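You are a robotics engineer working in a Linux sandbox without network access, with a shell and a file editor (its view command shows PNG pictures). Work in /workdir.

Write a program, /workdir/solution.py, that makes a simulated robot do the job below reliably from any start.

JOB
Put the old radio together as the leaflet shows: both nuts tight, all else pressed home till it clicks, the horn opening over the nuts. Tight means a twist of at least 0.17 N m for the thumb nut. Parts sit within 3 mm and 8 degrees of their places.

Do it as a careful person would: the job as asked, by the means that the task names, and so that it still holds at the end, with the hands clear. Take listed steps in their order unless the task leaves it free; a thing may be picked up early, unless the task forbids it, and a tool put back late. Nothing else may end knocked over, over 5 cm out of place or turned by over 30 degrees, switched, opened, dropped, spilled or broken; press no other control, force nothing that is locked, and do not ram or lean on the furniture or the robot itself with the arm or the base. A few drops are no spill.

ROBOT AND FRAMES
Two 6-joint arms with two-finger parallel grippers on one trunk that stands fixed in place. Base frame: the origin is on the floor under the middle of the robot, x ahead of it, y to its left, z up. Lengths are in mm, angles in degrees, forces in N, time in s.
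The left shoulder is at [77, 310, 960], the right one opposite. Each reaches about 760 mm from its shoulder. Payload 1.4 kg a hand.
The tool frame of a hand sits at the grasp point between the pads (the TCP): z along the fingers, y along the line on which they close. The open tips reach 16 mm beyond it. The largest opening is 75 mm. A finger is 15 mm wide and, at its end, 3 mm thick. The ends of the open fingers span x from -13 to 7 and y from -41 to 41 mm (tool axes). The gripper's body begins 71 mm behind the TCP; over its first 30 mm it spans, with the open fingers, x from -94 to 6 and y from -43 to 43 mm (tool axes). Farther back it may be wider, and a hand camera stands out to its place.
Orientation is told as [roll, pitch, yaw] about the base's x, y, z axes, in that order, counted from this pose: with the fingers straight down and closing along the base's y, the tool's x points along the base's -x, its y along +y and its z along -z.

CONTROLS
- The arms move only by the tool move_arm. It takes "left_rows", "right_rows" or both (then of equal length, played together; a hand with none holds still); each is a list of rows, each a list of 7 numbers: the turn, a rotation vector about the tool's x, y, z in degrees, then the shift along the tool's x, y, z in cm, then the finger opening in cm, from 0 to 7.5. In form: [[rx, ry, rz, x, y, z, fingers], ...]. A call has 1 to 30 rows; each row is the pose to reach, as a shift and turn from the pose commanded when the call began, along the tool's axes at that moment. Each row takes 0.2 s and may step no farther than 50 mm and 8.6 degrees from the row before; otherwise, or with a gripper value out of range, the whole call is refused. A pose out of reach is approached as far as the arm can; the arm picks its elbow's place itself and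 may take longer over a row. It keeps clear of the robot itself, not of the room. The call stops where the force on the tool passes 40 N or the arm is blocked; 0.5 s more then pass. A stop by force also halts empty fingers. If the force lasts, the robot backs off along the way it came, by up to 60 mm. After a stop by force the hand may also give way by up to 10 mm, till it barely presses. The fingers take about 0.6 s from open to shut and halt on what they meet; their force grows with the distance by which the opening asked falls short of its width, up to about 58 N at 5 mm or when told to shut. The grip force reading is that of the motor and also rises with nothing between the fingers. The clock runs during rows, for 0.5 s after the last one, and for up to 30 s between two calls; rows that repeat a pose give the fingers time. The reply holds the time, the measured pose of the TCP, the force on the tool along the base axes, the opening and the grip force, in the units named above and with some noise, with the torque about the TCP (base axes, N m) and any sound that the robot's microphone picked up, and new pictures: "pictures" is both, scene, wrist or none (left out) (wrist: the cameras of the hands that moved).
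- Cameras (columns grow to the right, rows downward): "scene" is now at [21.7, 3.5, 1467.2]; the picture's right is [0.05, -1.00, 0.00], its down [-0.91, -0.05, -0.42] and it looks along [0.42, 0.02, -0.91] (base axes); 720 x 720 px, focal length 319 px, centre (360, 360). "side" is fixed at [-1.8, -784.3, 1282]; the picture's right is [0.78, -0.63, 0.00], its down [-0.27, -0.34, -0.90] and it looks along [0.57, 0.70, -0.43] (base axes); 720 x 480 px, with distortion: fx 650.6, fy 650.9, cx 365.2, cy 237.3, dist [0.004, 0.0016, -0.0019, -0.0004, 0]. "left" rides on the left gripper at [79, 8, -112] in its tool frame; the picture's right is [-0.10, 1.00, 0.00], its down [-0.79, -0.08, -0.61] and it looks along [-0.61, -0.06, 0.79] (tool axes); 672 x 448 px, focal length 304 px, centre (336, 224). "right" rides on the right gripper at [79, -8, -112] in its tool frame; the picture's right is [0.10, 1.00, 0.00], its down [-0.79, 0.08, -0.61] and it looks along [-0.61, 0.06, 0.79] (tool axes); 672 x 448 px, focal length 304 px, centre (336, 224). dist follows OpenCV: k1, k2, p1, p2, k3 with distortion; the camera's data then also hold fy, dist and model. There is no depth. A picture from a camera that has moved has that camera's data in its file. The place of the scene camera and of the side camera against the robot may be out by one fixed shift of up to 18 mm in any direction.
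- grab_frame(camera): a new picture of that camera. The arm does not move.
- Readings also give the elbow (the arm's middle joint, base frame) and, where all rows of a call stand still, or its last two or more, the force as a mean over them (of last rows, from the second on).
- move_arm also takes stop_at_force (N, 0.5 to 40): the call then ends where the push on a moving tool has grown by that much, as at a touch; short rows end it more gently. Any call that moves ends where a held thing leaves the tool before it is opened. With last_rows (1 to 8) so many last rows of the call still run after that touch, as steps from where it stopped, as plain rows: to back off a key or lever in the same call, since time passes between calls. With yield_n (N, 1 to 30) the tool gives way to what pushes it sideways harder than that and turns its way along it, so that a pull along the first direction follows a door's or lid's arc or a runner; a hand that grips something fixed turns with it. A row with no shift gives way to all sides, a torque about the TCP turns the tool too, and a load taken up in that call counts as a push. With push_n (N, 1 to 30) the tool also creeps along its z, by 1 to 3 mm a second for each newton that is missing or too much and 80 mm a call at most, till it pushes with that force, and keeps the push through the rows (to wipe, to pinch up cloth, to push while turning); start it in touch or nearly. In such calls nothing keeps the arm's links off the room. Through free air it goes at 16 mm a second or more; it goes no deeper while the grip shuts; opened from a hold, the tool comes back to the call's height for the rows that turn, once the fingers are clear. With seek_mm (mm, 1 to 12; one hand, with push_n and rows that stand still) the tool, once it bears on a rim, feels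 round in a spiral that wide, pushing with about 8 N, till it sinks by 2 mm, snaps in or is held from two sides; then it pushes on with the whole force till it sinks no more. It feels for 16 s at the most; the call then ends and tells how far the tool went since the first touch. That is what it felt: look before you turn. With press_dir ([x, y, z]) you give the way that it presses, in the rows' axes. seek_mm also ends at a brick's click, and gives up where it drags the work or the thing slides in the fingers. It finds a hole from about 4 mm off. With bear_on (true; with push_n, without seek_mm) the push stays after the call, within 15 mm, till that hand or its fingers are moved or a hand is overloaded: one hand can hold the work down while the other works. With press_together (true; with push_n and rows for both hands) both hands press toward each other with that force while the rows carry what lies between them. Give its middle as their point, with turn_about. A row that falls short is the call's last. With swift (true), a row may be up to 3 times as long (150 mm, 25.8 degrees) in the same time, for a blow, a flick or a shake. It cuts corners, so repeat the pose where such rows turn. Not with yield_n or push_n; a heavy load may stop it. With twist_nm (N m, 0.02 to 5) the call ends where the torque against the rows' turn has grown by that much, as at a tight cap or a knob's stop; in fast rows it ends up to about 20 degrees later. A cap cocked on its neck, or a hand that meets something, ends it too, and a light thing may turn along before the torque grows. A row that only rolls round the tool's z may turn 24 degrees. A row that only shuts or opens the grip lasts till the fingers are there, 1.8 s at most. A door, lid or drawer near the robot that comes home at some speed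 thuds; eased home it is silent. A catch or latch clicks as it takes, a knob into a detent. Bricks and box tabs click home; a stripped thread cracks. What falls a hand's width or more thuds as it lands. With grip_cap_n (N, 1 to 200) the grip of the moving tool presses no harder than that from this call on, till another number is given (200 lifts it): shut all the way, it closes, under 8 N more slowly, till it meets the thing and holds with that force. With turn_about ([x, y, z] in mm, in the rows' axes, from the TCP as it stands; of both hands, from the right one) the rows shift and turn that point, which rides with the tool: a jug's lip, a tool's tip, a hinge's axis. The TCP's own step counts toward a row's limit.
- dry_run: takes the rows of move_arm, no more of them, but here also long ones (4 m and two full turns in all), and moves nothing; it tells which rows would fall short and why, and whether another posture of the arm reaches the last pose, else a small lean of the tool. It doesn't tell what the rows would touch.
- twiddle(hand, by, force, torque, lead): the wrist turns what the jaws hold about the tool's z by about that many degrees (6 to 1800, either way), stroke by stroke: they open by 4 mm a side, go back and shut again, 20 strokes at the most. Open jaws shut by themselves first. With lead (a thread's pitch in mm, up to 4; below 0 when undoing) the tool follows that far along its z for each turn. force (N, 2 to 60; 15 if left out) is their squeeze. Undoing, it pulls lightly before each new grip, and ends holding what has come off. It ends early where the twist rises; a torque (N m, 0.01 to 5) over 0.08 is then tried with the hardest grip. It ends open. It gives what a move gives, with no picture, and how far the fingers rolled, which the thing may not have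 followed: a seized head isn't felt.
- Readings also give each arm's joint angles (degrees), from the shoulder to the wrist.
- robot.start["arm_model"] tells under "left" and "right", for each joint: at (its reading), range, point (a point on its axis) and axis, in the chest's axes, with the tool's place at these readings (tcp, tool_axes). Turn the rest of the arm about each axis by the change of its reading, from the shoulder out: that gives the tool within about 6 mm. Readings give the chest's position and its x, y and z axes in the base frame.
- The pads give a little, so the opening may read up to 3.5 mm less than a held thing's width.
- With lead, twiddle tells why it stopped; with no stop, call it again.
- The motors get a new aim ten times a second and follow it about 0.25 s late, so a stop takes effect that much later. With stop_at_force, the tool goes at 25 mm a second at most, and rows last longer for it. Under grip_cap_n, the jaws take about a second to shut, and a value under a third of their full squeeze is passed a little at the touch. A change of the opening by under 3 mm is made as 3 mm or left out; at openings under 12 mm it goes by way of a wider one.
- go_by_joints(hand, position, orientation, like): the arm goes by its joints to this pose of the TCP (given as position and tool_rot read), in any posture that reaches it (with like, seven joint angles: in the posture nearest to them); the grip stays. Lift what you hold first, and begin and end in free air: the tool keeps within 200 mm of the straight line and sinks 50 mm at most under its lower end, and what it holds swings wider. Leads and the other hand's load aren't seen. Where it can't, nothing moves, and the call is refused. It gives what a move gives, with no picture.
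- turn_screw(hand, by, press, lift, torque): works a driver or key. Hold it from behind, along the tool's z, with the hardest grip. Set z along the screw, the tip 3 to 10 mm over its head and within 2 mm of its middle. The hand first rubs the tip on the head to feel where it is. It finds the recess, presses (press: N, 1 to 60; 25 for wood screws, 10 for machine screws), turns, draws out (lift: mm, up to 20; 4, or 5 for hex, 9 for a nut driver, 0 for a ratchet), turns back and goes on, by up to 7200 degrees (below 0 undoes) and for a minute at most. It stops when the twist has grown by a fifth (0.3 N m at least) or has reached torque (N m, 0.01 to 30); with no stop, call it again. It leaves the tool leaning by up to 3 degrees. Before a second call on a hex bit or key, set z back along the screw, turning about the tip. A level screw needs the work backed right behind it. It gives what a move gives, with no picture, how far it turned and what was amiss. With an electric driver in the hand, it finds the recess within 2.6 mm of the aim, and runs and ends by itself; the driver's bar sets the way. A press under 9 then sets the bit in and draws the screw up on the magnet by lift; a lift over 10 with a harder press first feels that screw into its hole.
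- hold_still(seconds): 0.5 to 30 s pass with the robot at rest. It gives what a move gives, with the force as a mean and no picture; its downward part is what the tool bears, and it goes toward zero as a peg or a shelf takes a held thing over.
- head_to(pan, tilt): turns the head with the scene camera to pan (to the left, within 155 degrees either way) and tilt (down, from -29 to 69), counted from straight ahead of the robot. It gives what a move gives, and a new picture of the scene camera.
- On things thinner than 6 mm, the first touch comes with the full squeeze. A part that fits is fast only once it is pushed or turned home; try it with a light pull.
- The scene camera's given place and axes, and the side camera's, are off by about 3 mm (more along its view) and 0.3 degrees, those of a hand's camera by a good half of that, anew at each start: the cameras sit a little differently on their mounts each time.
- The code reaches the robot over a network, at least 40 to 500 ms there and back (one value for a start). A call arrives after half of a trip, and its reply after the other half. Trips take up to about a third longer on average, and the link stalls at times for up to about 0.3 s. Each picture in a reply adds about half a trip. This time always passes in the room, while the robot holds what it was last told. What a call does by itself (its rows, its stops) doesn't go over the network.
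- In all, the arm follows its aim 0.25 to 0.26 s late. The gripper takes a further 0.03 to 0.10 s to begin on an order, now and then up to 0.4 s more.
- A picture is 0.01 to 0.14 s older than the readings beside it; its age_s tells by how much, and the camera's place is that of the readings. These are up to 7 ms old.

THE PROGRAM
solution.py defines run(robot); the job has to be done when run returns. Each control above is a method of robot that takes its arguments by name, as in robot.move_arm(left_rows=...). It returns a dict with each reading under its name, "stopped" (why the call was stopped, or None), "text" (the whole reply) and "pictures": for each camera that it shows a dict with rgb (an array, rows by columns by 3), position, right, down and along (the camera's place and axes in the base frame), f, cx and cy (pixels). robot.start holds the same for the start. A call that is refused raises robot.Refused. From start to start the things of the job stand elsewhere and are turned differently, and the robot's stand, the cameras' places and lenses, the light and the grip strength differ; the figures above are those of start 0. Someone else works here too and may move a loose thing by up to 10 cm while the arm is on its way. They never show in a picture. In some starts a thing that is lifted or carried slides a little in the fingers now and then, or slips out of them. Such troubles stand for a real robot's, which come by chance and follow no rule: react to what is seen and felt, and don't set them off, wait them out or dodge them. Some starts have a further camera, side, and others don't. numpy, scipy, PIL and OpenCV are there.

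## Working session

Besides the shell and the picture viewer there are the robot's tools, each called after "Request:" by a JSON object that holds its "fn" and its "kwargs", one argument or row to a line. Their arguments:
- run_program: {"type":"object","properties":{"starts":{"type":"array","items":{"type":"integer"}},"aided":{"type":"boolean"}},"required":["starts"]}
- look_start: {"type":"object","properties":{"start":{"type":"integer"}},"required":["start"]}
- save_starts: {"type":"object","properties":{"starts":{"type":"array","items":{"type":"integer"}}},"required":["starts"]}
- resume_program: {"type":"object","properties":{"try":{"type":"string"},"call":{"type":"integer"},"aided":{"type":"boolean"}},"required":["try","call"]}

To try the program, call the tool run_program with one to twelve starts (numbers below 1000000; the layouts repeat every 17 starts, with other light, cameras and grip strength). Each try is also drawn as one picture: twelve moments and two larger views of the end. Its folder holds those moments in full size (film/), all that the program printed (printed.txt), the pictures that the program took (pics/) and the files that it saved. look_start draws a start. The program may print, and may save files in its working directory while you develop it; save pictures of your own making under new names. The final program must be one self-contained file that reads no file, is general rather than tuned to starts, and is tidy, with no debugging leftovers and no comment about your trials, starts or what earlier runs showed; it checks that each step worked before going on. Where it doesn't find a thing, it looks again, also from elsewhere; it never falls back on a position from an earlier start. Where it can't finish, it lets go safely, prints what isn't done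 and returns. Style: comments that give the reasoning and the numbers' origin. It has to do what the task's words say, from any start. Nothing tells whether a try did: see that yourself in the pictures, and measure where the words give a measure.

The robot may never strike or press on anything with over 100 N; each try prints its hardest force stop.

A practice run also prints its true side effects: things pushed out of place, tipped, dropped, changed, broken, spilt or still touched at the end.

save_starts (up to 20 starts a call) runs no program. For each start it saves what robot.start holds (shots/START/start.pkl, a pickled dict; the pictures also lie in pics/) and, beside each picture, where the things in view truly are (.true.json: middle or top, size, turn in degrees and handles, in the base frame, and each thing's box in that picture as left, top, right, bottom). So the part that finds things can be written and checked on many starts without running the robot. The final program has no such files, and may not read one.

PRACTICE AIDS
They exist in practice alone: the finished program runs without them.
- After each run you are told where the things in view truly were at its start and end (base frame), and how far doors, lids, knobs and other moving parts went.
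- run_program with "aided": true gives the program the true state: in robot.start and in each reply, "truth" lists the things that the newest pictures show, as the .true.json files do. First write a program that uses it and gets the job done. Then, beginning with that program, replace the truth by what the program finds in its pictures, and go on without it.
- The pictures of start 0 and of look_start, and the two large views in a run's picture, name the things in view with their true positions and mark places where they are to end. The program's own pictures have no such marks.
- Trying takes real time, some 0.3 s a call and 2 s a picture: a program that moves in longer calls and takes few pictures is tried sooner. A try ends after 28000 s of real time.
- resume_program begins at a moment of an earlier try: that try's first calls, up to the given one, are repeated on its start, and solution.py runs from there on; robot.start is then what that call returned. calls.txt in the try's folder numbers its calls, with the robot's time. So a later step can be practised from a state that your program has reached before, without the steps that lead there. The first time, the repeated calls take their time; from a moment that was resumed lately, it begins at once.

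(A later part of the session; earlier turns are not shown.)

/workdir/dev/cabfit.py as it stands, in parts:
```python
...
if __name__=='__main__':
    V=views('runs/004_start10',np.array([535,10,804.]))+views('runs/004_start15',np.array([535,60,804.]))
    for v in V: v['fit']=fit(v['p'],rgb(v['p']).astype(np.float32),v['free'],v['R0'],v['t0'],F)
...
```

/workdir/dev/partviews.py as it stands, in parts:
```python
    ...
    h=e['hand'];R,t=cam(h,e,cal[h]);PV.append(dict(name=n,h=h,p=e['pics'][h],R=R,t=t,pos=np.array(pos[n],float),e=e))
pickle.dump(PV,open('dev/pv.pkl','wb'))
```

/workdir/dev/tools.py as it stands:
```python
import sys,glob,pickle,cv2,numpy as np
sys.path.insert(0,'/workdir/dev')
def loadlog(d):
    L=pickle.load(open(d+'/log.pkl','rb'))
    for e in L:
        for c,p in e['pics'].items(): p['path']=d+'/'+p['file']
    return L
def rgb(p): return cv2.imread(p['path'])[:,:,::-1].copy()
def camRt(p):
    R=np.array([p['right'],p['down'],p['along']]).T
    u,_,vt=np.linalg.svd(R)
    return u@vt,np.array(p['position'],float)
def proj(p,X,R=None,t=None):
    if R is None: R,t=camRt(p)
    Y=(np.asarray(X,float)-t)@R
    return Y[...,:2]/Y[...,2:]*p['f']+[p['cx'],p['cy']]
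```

View /workdir/v/a.png

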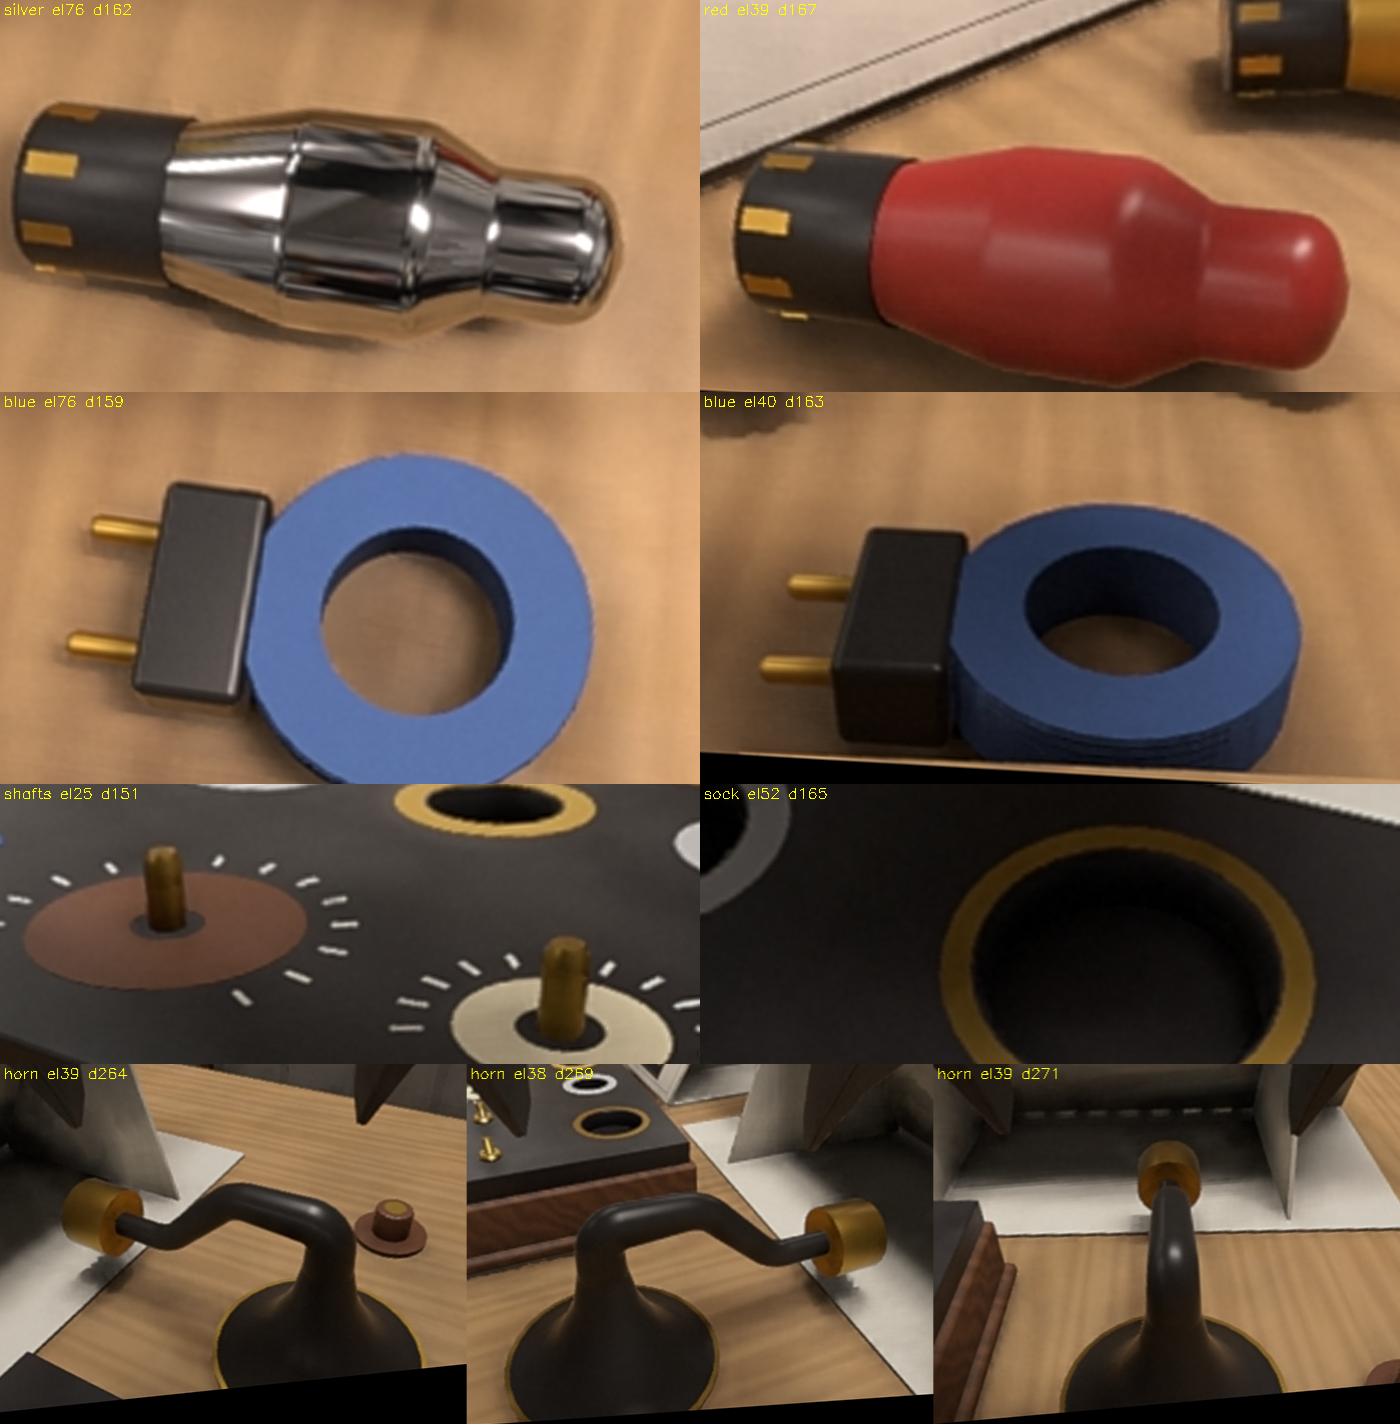

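```bash
cd /workdir; mkdir -p src; cat > src/a_geometry.py <<'E'
import itertools

import cv2
import numpy as np
from scipy import ndimage
from scipy.optimize import least_squares
from scipy.spatial.transform import Rotation

# ---------------------------------------------------------------------------------------------
# Poses. All are 4 x 4 matrices (or stacks of them), in mm and degrees.
# ---------------------------------------------------------------------------------------------

X, Y, Z = np.eye(3)


def unit(v):
    return v / (np.linalg.norm(v, axis=-1, keepdims=True) + 1e-12)


def pose(rot=None, at=(0, 0, 0)):
    rot, at = np.eye(3) if rot is None else np.asarray(rot), np.asarray(at, float)
    T = np.zeros(np.broadcast_shapes(rot.shape[:-2], at.shape[:-1]) + (4, 4))
    T[..., :3, :3], T[..., :3, 3], T[..., 3, 3] = rot, at, 1
    return T


def shift(v):
    return pose(at=v)


def turn(axis, degrees=1.0, about=(0, 0, 0)):
    """A turn by the rotation vector axis * degrees that leaves the point `about` in place."""
    vector = np.radians(np.asarray(degrees, float)[..., None] * axis)
    rot = Rotation.from_rotvec(vector.reshape(-1, 3)).as_matrix().reshape(vector.shape + (3,))
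    return pose(rot, about - rot @ np.asarray(about, float))


def turn_of(T):
    rot = T[..., :3, :3]
    vector = Rotation.from_matrix(rot.reshape(-1, 3, 3)).as_rotvec(degrees=True)
    return vector.reshape(rot.shape[:-1])


def inv(T):
    back = np.swapaxes(T[..., :3, :3], -1, -2)
    return pose(back, -(back @ T[..., :3, 3:])[..., 0])


def carry(T, points):
    """Points (n x 3, or one point) given in the frame T, in T's parent frame."""
    points = np.asarray(points, float)
    if points.ndim == 1:
        return T[..., :3, :3] @ points + T[..., :3, 3]
    return points @ np.swapaxes(T[..., :3, :3], -1, -2) + T[..., None, :3, 3]


def swing(a, b, about=(0, 0, 0)):
    """The shortest turn that takes direction a to direction b."""
    axis = np.cross(a, b)
    return turn(unit(axis), np.degrees(np.arctan2(np.linalg.norm(axis), a @ b)), about)


def angle(a, b):
    return np.degrees(np.arccos(np.clip((unit(a) * unit(b)).sum(-1), -1, 1)))


def line(A, B, step=8.0, turn_step=4.0):
    """Poses on the straight way from A (left out) to B."""
    way, vector = B[:3, 3] - A[:3, 3], turn_of(B @ inv(A))
    n = int(np.ceil(max(np.linalg.norm(way) / step, np.linalg.norm(vector) / turn_step, 1e-6)))
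    share = np.arange(1, n + 1) / n
    return pose(turn(vector, share)[:, :3, :3] @ A[:3, :3], A[:3, 3] + share[:, None] * way)


def grid(*axes):
    return np.array(list(itertools.product(*axes)), float)


def spaced(low, high, step):
    return np.linspace(low, high, int(np.ceil((high - low) / step)) + 1)


# ---------------------------------------------------------------------------------------------
# Shapes. One description of a thing serves to find it in pictures and to keep clear of it.
# ---------------------------------------------------------------------------------------------

WOOD, BRASS, BLACK, CHROME, RED, GREEN, BLUE, BROWN, CREAM, WHITE = range(10)


class Shape:
    """A union of lathed solids, blocks and pipes.

    skin:    surface points with their colours.
    hoops:   circles on curved faces (centre, axis, radius, radial and axial part of the
             normal), from which the outline for any viewpoint follows.
    creases: points on sharp or painted edges (point, tangent, the normals on either side).
    """

    def __init__(self, fine=1.0):
        self.fine = fine
        self.skin, self.hoops, self.creases, self.solids = [], [], [], []

    def _circle(self, T, r, z, step):
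        a = np.linspace(0, 2 * np.pi, max(8, int(2 * np.pi * r / step)), endpoint=False)
        out = np.c_[np.cos(a), np.sin(a), 0 * a] @ T[:3, :3].T
        return T[:3, 3] + z * T[:3, 2] + r * out, out

    def _paint(self, points, colour):
        self.skin.append(np.c_[points, np.full(len(points), colour)])

    def circle(self, T, r, z, one=(0, 1), other=(0, 1)):
        points, out = self._circle(T, r, z, 2 * self.fine)
        normals = [n[0] * out + n[1] * T[:3, 2] for n in (one, other)]
        self.creases.append(np.hstack([points, np.cross(T[:3, 2], out), *normals]))
        return self

    def lathe(self, profile, T=pose()):
        """profile: (radius, height, colour of the face that begins there), anticlockwise."""
        corners = np.array([p[:2] for p in profile], float)
        sides = np.roll(corners, -1, 0) - corners
        normals = unit(np.c_[sides[:, 1], -sides[:, 0]])
        for i, (corner, side, normal) in enumerate(zip(corners, sides, normals)):
            if corner[0] == 0 and side[0] == 0:
                continue
            n = int(np.ceil(np.linalg.norm(side) / self.fine))
            for k, (r, z) in enumerate(corner + (np.arange(n)[:, None] + 0.5) / n * side):
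                self._paint(self._circle(T, r, z, self.fine)[0], profile[i][2])
                if normal[0] > 0.05 and k % 2 == 0:
                    self.hoops.append([np.r_[T[:3, 3] + z * T[:3, 2], T[:3, 2], r, normal]])
            before = normals[i - 1]
            sharp = before[0] * normal[1] - before[1] * normal[0] > 0.8
            if corner[0] > 0 and (sharp or profile[i][2] != profile[i - 1][2]):
                self.circle(T, *corner, before, normal)

        def distance(points):
            p = carry(inv(T), points)
            p = np.c_[np.hypot(p[:, 0], p[:, 1]), p[:, 2]]
            near, inside = np.full(len(p), np.inf), np.zeros(len(p), bool)
            for corner, side in zip(corners, sides):
                if corner[0] == 0 and side[0] == 0:
                    continue
                d = p - corner
                along = np.clip(d @ side / (side @ side), 0, 1)
                near = np.minimum(near, np.hypot(*(d - along[:, None] * side).T))
                if side[1]:
                    share = d[:, 1] / side[1]
                    level = (d[:, 1] >= 0) != (d[:, 1] >= side[1])
                    inside ^= level & (d[:, 0] < share * side[0])
            return np.where(inside, -near, near)

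        self.solids.append(distance)
        return self

    def block(self, low, high, colour, rounded=0.0):
        low, high = np.array(low, float), np.array(high, float)
        for k, side in itertools.product(range(3), (low, high)):
            self._paint(grid(*[[side[i]] if i == k else spaced(low[i], high[i], self.fine)
                               for i in range(3)]), colour)
        for k, a, b in itertools.product(range(3), (-1, 1), (-1, 1)):
            tangent, one, other = np.roll(np.eye(3), -k, 0) * [[1], [a], [b]]
            half = (high - low) / 2
            # A rounded edge shows 0.3 of its radius inside the sharp one.
            middle = (low + high) / 2 + (one + other) * (half - 0.3 * rounded)
            reach = max(half[k] - rounded - 0.5, 0.01)
            points = middle + spaced(-reach, reach, 2 * self.fine)[:, None] * tangent
            self.creases.append(np.c_[points, np.tile(np.r_[tangent, one, other], (len(points), 1))])

        def distance(points):
            d = np.maximum(low - points, points - high)
            return np.linalg.norm(np.maximum(d, 0), axis=1) + np.minimum(d.max(1), 0)

        self.solids.append(distance)
        return self

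    def pipe(self, knots, colour):
        """knots: (x, y, z, radius) along its middle line."""
        knots, balls = np.array(knots, float), []
        for a, b in zip(knots, knots[1:]):
            length, axis = np.linalg.norm(b[:3] - a[:3]), unit(b[:3] - a[:3])
            for k, along in enumerate(spaced(0, length, self.fine)):
                ball = a + (b - a) * along / length
                self._paint(self._circle(shift(ball[:3]) @ swing(Z, axis), ball[3], 0,
                                         self.fine)[0], colour)
                if k % 2 == 0:
                    balls.append(ball)
                    self.hoops.append([np.r_[ball[:3], axis, ball[3], 1, (a[3] - b[3]) / length]])

        def distance(points):
            near = np.full(len(points), np.inf)
            for ball in balls:
                near = np.minimum(near, np.linalg.norm(points - ball[:3], axis=1) - ball[3])
            return near

        self.solids.append(distance)
        return self

    def done(self):
        skin = np.vstack(self.skin)
        skin = skin[self.distance(skin[:, :3]) > -0.3]
        self.points, self.colours = skin[:, :3], skin[:, 3].astype(int)
        self.hoops = np.vstack(self.hoops or [np.zeros((0, 9))])
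        self.creases = np.vstack(self.creases)
        self.low, self.high = self.points.min(0), self.points.max(0)
        self.middle = (self.low + self.high) / 2
        self.radius = np.linalg.norm(self.points - self.middle, axis=1).max()
        cells = np.floor(self.points / (6 * self.fine))
        self.sparse = self.points[np.unique(cells, axis=0, return_index=True)[1]]
        self.table = None
        return self

    def distance(self, points):
        return np.min([solid(points) for solid in self.solids], 0)

    def quick_distance(self, points):
        """The same from a table that reaches 24 mm round the shape; farther out a lower bound."""
        step, origin = 1.5 * self.fine, self.low - 24
        if self.table is None:
            axes = [np.arange(a, b + 24 + step, step) for a, b in zip(origin, self.high)]
            cells = np.stack(np.meshgrid(*axes, indexing="ij"), -1)
            self.table = self.distance(cells.reshape(-1, 3)).reshape(cells.shape[:3])
        index = (points - origin) / step
        inside = np.clip(index, 0, np.array(self.table.shape) - 1)
        near = ndimage.map_coordinates(self.table, inside.T, order=1)
        beyond = np.linalg.norm(index - inside, axis=1) * step
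        return np.where(beyond > 0, np.hypot(near, beyond), near)

    def edges(self, eye):
        """The edge points seen from `eye`, each with the normal of its plane through the eye."""
        centre, axis, (r, radial, axial) = self.hoops[:, :3], self.hoops[:, 3:6], self.hoops[:, 6:].T
        up = ((eye - centre) * axis).sum(1)
        level = eye - centre - up[:, None] * axis
        cos = (r - axial * up / radial) / (np.linalg.norm(level, axis=1) + 1e-9)
        some, sin = np.abs(cos) < 1, np.sqrt(np.clip(1 - cos ** 2, 0, 1))
        points, normals = [], []
        for side in (-1, 1):
            out = cos[:, None] * unit(level) + side * sin[:, None] * np.cross(axis, unit(level))
            points.append((centre + r[:, None] * out)[some])
            normals.append((radial[:, None] * out + axial[:, None] * axis)[some])
        point, tangent, one, other = np.split(self.creases, 4, 1)
        ray = unit(eye - point)
        facing = np.maximum((ray * one).sum(1), (ray * other).sum(1)) > 0.03
        points.append(point[facing])
        normals.append(np.cross(tangent, ray)[facing])
        points, normals = np.vstack(points), np.vstack(normals)
        depths = np.r_[0, np.geomspace(1.5, 2 * self.radius, 12)]
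        rays = points[:, None] + depths[:, None] * unit(eye - points)[:, None]
        seen = self.quick_distance(rays.reshape(-1, 3)).reshape(len(points), -1).min(1) > -0.45
        return points[seen], normals[seen]
E
cat > dev/shapefit.py <<'E'
import sys;sys.path.insert(0,'/workdir/dev')
from tools import *
exec(open('/workdir/src/a_geometry.py').read())
np.set_printoptions(precision=2,suppress=True,linewidth=160)
Shape.quick_distance=Shape.distance
PV=pickle.load(open('dev/pv.pkl','rb'))
def samp(im,uv):
    return cv2.remap(im,uv.astype(np.float32),None,cv2.INTER_LINEAR,borderMode=cv2.BORDER_CONSTANT)
def valve(p): return Shape().lathe([(0,0,BLACK),(p[0],0,BLACK),(p[0],p[1],RED),(p[2],p[1]+.01,RED),(p[3],p[4],RED),(p[3],p[5],RED),(p[6],p[7],RED),(p[6],p[8],RED),(p[9],p[10],RED),(0,p[11],RED)]).done()
def coil(p):
    s=Shape().block((-p[0],-p[1],p[2]),(p[0],p[1],p[3]),BLACK,1.5).lathe([(p[4],-p[6],BLUE),(p[5],-p[6],BLUE),(p[5],p[6],BLUE),(p[4],p[6],BLUE)],shift([0,0,p[7]])@turn(Y,90))
    for y in(-p[8],p[8]): s.lathe([(0,0,BRASS),(p[9]*.7,.6,BRASS),(p[9],2,BRASS),(p[9],p[2]+1,BRASS),(0,p[2]+1,BRASS)],shift([0,y,0]))
    return s.done()
def link(p):
    s=Shape().block((-p[0],-p[1],0),(p[0],p[1],p[2]),BRASS).block((-p[3],-p[4],p[2]),(p[3],p[4],p[5]),BLACK,1.5)
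    for x in(-p[6],p[6]): s.circle(shift([x,0,0]),p[7],p[2])
    return s.done()
def nut(p): return Shape().lathe([(0,0,BRASS),(6,0,BRASS),(6,p[1],BRASS),(p[0],p[1],BRASS),(p[0],p[2],BRASS),(p[3],p[2],BLACK),(0,p[2],BLACK)]).done()
def knob(p): return Shape().lathe([(0,0,CREAM),(p[0],0,CREAM),(p[0],p[1],CREAM),(p[2],p[1]+1,CREAM),(p[2],p[3],CREAM),(p[4],p[5],CREAM),(p[6],p[5],BRASS),(0,p[5],BRASS)]).done()
def horn(p):
    s=Shape(2).lathe([(0,0,BRASS),(p[0],0,BRASS),(p[0],p[1],BRASS),(0,p[1],BRASS)])
    s.pipe([(0,0,p[1],p[2]),(0,0,p[3],p[4]),(p[5],0,p[6],p[7]),(p[8],0,p[9],p[10]),(p[11],0,p[12],p[13])],BLACK)
    s.lathe([(0,p[11],BLACK),(p[13],p[11],BLACK),(p[14],5,BLACK),(p[15],25,BLACK),(p[16],40,BLACK),(p[17]-1.5,p[18]-2.5,BRASS),(p[17],p[18]-2.5,BRASS),(p[17],p[18],BLACK),(0,p[18],BLACK)],shift([0,0,p[12]])@turn(Y,90))
    return s.done()
def studs(p):
    s=Shape()
    for y in p[:2]: s.lathe([(0,0,BRASS),(p[3],0,BRASS),(p[3],1,BRASS),(p[3]-1.5,p[4],BRASS),(p[5],p[4],BRASS),(p[5],p[6]-1,BRASS),(p[5]-1,p[6],BRASS),(0,p[6],BRASS)],shift([p[2],y,0]))
    return s.done()
def place(c,yaw,rest,mid): return shift(c)@turn(Z,yaw)@rest@shift(-np.array(mid,float))
JOBS={'valve':(valve,[13,22,12.3,16.5,40,58,11,70,81,7,86,87],[(i,place(PV[i]['pos'],y,turn(X,-85),(0,0,43.5))) for i,y in((0,100+90),(1,190),(8,52+90),(9,38+90))]),
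 'coil':(coil,[8,16,11,27,14,25.5,7.5,50.5,9,2],[(i,place(PV[i]['pos'],y+180,turn(Y,90),(0,0,38))) for i,y in((2,-26),(3,-26),(4,-26),(5,-26),(6,90),(7,90))]),
 'link':(link,[38,9,1.5,7.5,6,18,28,4],[(i,place(PV[i]['pos'],-28,pose(),(0,0,9))) for i in(11,12,13,14)]),
 'nut':(nut,[12.3,4,17,3],[(i,place(PV[i]['pos'],0,pose(),(0,0,8))) for i in(15,16)]),
 'cream':(knob,[16,2,12,21,10,23,7],[(i,place(PV[i]['pos'],0,pose(),(0,0,11))) for i in(17,18)]),
 'brown':(knob,[24,2,12,21,10,23,7],[(i,place(PV[i]['pos'],0,pose(),(0,0,11))) for i in(19,)]),
 'horn':(horn,[20,30,6.5,55,7.5,-34,92,9.5,-34,132,11.5,-20,147,13,16,26,41,55,52],[(i,place(PV[i]['pos'],180,turn(Y,90),(3,0,101))) for i in(23,24,25)]),
 'studs':(studs,[-89,-147,-41,7,3,3,14],[(20,shift([535,10,797]))])}
def pj(v,P):
    Q=(P-v['t'])@v['R'];return Q[:,:2]/Q[:,2:]*v['p']['f']+[335.5,223.5]
def edges(v,s,T):
    P,N=s.edges(carry(inv(T),v['t']));P=carry(T,P);n=unit((N@T[:3,:3].T@v['R'])[:,:2]);return P,n
def meas(v,uv,n,sig):
    s=np.arange(-3*sig-1,3*sig+1.1,.5);Q=uv[:,None]+s[None,:,None]*n[:,None];c=samp(v['im'],Q)
    d=c[:,2:]-c[:,:-2];m=d.mean(2,keepdims=True);g=np.sqrt(m[...,0]**2+4*((d-m)**2).mean(2))/(c.mean((1,2))[:,None]+20);s=s[1:-1]
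    w=(g**2/(g.max(1,keepdims=True)**2+.03**2))**2*np.exp(-.5*(s/sig)**2)
    ok=(c.min((1,2))>0)
    return (w*s).sum(1)/(w.sum(1)+1e-9),np.clip(w.max(1),0,1)*ok
def draw(v,s,T):
    P,n=edges(v,s,T);uv=pj(v,P);lo=np.maximum(uv.min(0)-12,0).astype(int);hi=(uv.max(0)+12).astype(int);im=rgb(v['p'])[lo[1]:hi[1],lo[0]:hi[0]]
    k=min(460/im.shape[1],300/im.shape[0]);im=cv2.resize(im,None,fx=k,fy=k,interpolation=cv2.INTER_CUBIC)
    for a in (uv-lo+.5)*k-.5: cv2.circle(im,(int(round(a[0])),int(round(a[1]))),1,(0,255,255),-1)
    o=np.zeros((300,460,3),np.uint8);o[:im.shape[0],:im.shape[1]]=im[:300,:460][::-1,::-1];return o
ims=[]
for name in sys.argv[1:]:
    f,p0,obs=JOBS[name];p=np.array(p0,float);Ts=[T for i,T in obs];vs=[PV[i] for i,T in obs]
    for v in vs: v['im']=cv2.GaussianBlur(rgb(v['p']).astype(np.float32),(0,0),.6)+.01
    # pose alone first: image shift search
    s=f(p)
    for k,v in enumerate(vs):
        P,n=edges(v,s,Ts[k]);uv=pj(v,P);G=grid(np.arange(-16,17,1.5),np.arange(-16,17,1.5));sc=[]
        for g in G:
            a=samp(v['im'],(uv+g+n)[None]);b=samp(v['im'],(uv+g-n)[None]);sc.append((np.clip(np.linalg.norm(a-b,axis=2),0,40)*(np.minimum(a,b).min(2)>0)).sum())
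        g=G[np.argmax(sc)];dep=((P.mean(0)-v['t'])@v['R'])[2];v['R']=v['R']@turn(np.degrees(np.array([g[1],-g[0],0])/304.4))[:3,:3] if 0 else v['R'];d=(pj(v,P+v['R'][:,0])-uv).mean(0)[0],(pj(v,P+v['R'][:,1])-uv).mean(0)[1]
        Ts[k]=shift(v['R'][:,0]*g[0]/d[0]+v['R'][:,1]*g[1]/d[1])@Ts[k]
    T0=[T.copy() for T in Ts];xs=np.zeros((len(vs),6))
    for it,sig in enumerate([3,3,2,2,2,1.5,1.5,1,1,1,1,1]):
        s=f(p);n_p=len(p);H=np.zeros((n_p+6*len(vs),)*2);b=np.zeros(len(H));ss=[f(p+.05*e) for e in np.eye(n_p)] if it>1 else []
        for k,v in enumerate(vs):
            T=Ts[k];P,n=edges(v,s,T);uv=pj(v,P);off,w=meas(v,uv,n,sig);J=np.zeros((len(P),len(H)));c=carry(T,s.middle)
            for j,s2 in enumerate(ss):
                P2,n2=edges(v,s2,T);u2=pj(v,P2);D=np.linalg.norm(uv[:,None]-u2[None],axis=2)+20*(1-np.abs(n@n2.T));m=D.argmin(1)
                J[:,j]=np.where(D.min(1)<.4,((u2[m]-uv)*n).sum(1)/.05,0)
            for j,e in enumerate(np.eye(6)*.01): J[:,n_p+6*k+j]=((pj(v,carry(shift(e[3:])@turn(e[:3],1,c),P))-uv)*n).sum(1)/.01
            H+=J.T@(J*w[:,None]);b+=J.T@(w*off)
        pr=np.r_[np.full(n_p,.3),np.tile([.5,.5,.1,.1,.1,.1] if name in('valve',) else [5,5,.1,.1,.1,.1],len(vs))]
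        anchor={'valve':[11],'coil':[5],'link':[0],'nut':[2,0],'cream':[0,5],'brown':[0,5],'horn':[17],'studs':[2]}[name];pr[anchor]=1e3
        if name=='studs': pr[n_p:]=[50,50,50,1,1,1]
        x=np.linalg.solve(H+np.diag(pr),b-pr*np.r_[p-p0,xs.ravel()]);p+=x[:n_p];xs+=x[n_p:].reshape(-1,6)
        for k in range(len(vs)): e=x[n_p+6*k:n_p+6*k+6];Ts[k]=shift(e[3:])@turn(e[:3],1,carry(Ts[k],s.middle))@Ts[k]
    s=f(p);print(name,p,s.high-s.low)
    for k,v in enumerate(vs):
        print('   ',xs[k,:3],'dist',np.linalg.norm(carry(Ts[k],s.middle)-v['t'])-np.linalg.norm(v['pos']-v['t']))
        if k<3: ims.append(draw(v,s,Ts[k]))
while len(ims)%3: ims.append(ims[0]*0)
cv2.imwrite('v/a.png',np.vstack([np.hstack(ims[i:i+3]) for i in range(0,len(ims),3)])[:,:,::-1])
E
time python3 dev/shapefit.py valve coil horn link
```

```text
valve [12.74 22.34 12.26 16.53 39.95 57.56 10.75 69.3  81.66  7.05 86.17 87.  ] [33.06 33.06 86.95]
    [-1.04 -0.19 -1.19] dist 8.310024724902263
    [-0.47 -0.1  -1.4 ] dist 4.393146080007199
    [ 0.15 -0.09  1.32] dist -5.339914271112775
    [ 0.09 -0.15 -1.27] dist 2.162530044618279
coil [ 7.73 16.03 11.55 27.34 14.02 25.48  6.85 51.19  9.14  0.84] [15.45 50.96 76.38]
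    [-0.12 -0.22 -0.85] dist 6.717216306215931
    [ 0.2  -0.71 -0.64] dist 4.648350462052548
    [-0.05 -0.11  0.45] dist 7.798215978316449
    [-0.28  0.04 -0.05] dist 3.612805600994051
    [ 0.3  -0.07 -0.93] dist 9.194012952566055
    [ 1.2   0.55 -0.8 ] dist 6.314044581816603
horn [ 19.38  26.07   6.77  57.62   7.4  -35.13  93.52   8.72 -34.6  135.37  10.63 -21.74 144.24  11.32  14.34  25.95  41.    54.99  48.88] [ 94.06 109.99 199.24]
    [0.01 0.34 3.49] dist 7.813936866871359
    [-0.26 -0.1  -3.11] dist 6.347397689866227
    [-0.07  0.87 -0.13] dist 9.910400267766533
link [38.    8.93  0.91  8.09  6.9  17.16 29.17  4.01] [76.   17.85 17.16]
    [-0.51  0.25  0.31] dist 6.2689361682811295
    [ 0.21 -0.4  -2.04] dist 0.6689115366542353
    [-0.24 -0.04  0.42] dist 7.367889309977244
    [ 0.05 -0.01 -0.36] dist 0.49556714395058066
real	0m23.636s
user	0m23.103s
sys	0m0.236s
```

View /workdir/v/a.png

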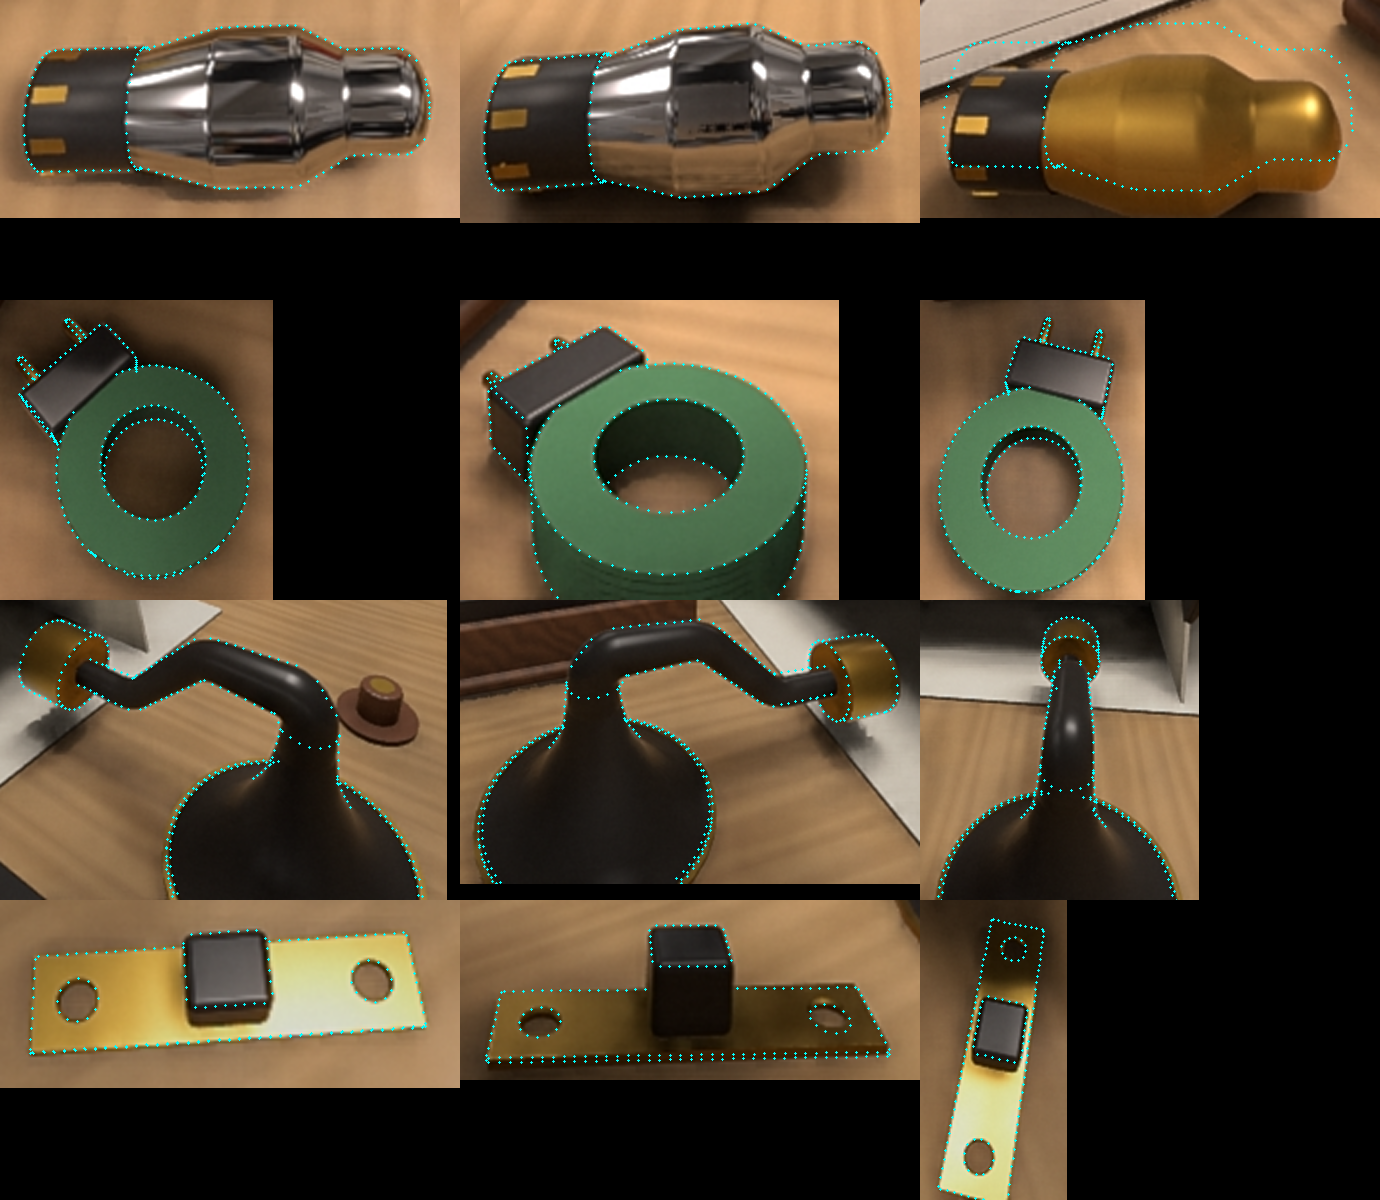

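```bash
cd /workdir; python3 - <<'E'
import re
s=open('src/a_geometry.py').read()
old=s[s.index("        for k, a, b in itertools.product(range(3), (-1, 1), (-1, 1)):"):s.index("        self.solids.append(distance)\n        return self\n\n    def pipe")]
new='''        low, high = low + rounded, high - rounded
        for k, a, b in itertools.product(range(3), (-1, 1), (-1, 1)):
            tangent, one, other = np.roll(np.eye(3), -k, 0) * [[1], [a], [b]]
            half = (high - low) / 2
            points = (low + high) / 2 + (one + other) * half
            points = points + spaced(-half[k], half[k], 2 * self.fine)[:, None] * tangent
            store, rest = ((self.hoops, [tangent, (rounded, 1, 0)]) if rounded
                           else (self.creases, [tangent, one, other]))
            store.append(np.c_[points, np.tile(np.ravel(rest), (len(points), 1))])

        def distance(points):
            d = np.maximum(low - points, points - high)
            return np.linalg.norm(np.maximum(d, 0), axis=1) + np.minimum(d.max(1), 0) - rounded

'''
s=s.replace(old,new).replace("self.distance(skin[:, :3]) > -0.3]","self.distance(skin[:, :3]) > -0.3]").replace("self.creases = np.vstack(self.creases)","self.creases = np.vstack(self.creases or [np.zeros((0, 12))])")
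open('src/a_geometry.py','w').write(s)
s=open('dev/shapefit.py').read()
s=s.replace("def samp(","for v in PV: v['t']=v['t']+[0,0,7]\ndef samp(").replace("535,10,797","535,10,804")
s=s.replace("[20,30,6.5,55,7.5,-34,92,9.5,-34,132,11.5,-20,147,13,16,26,41,55,52]","[20,27,6.9,58,7.5,-35.5,95,9,-35,137,11,-22,147,12,15,26,41,55,52]").replace("(p[17]-1.5,p[18]-2.5,BRASS),(p[17],p[18]-2.5,BRASS),(p[17],p[18],BLACK)","(p[17],p[18]-1,BLACK),(p[17],p[18],BLACK)").replace("'horn':[17]","'horn':[12,17,18]")
s=s.replace("[3,3,2,2,2,1.5,1.5,1,1,1,1,1]","[2,2,1.5,1.5,1.2,1,1,1,1,1,.8,.8,.8,.8]").replace("[38,9,1.5,7.5,6,18,28,4]","[38,9,2,8,7,18,29,4]").replace("[-89,-147,-41,7,3,3,14]","[-89,-147,-41,7,3,3,13]")
open('dev/shapefit.py','w').write(s)
E
python3 dev/shapefit.py horn link nut cream brown studs
```

```text
horn [ 19.57  26.39   6.78  58.2    7.21 -37.57  96.38   8.71 -37.74 141.75  10.68 -20.82 147.    11.39  15.32  26.65  41.58  55.    52.  ] [100.37 109.99 202.  ]
    [0.06 0.21 1.46] dist 4.408398397554095
    [ 0.14 -0.1  -2.25] dist 4.380021150571224
    [-0.39 -0.05 -0.08] dist 2.345978210997714
link [38.    8.88  2.16  7.85  6.82 17.57 29.2   4.05] [76.01 17.76 17.57]
    [-0.04  0.11  0.34] dist 0.6582409871869004
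    [0.01 0.13 0.07] dist -2.2004178761541766
    [-0.21  0.13  0.45] dist 1.4423252914925513
    [-0.29  0.34 -0.6 ] dist -1.7412252703046818
nut [12.31  5.09 17.    3.04] [24.61 24.62 17.  ]
    [ 0.01 -0.12 -0.  ] dist -4.186304800848546
    [-0.12  0.19  0.  ] dist -5.797182095655899
cream [16.01  3.63 12.47 20.28 11.71 23.    6.95] [32.02 32.02 23.  ]
    [-0.32 -0.18 -0.  ] dist -2.393985354246553
    [-0.3  0.2 -0. ] dist -3.3180676284214883
brown [24.    2.39 12.27 19.97  9.77 23.    8.18] [48.   47.99 23.  ]
    [-0.5   0.19  0.  ] dist -3.076882678460379
studs [ -88.55 -147.53  -41.      6.88    2.11    2.56   11.24] [13.74 72.73 11.24]
    [-0.01  0.    0.  ] dist -2.48872048036111
```

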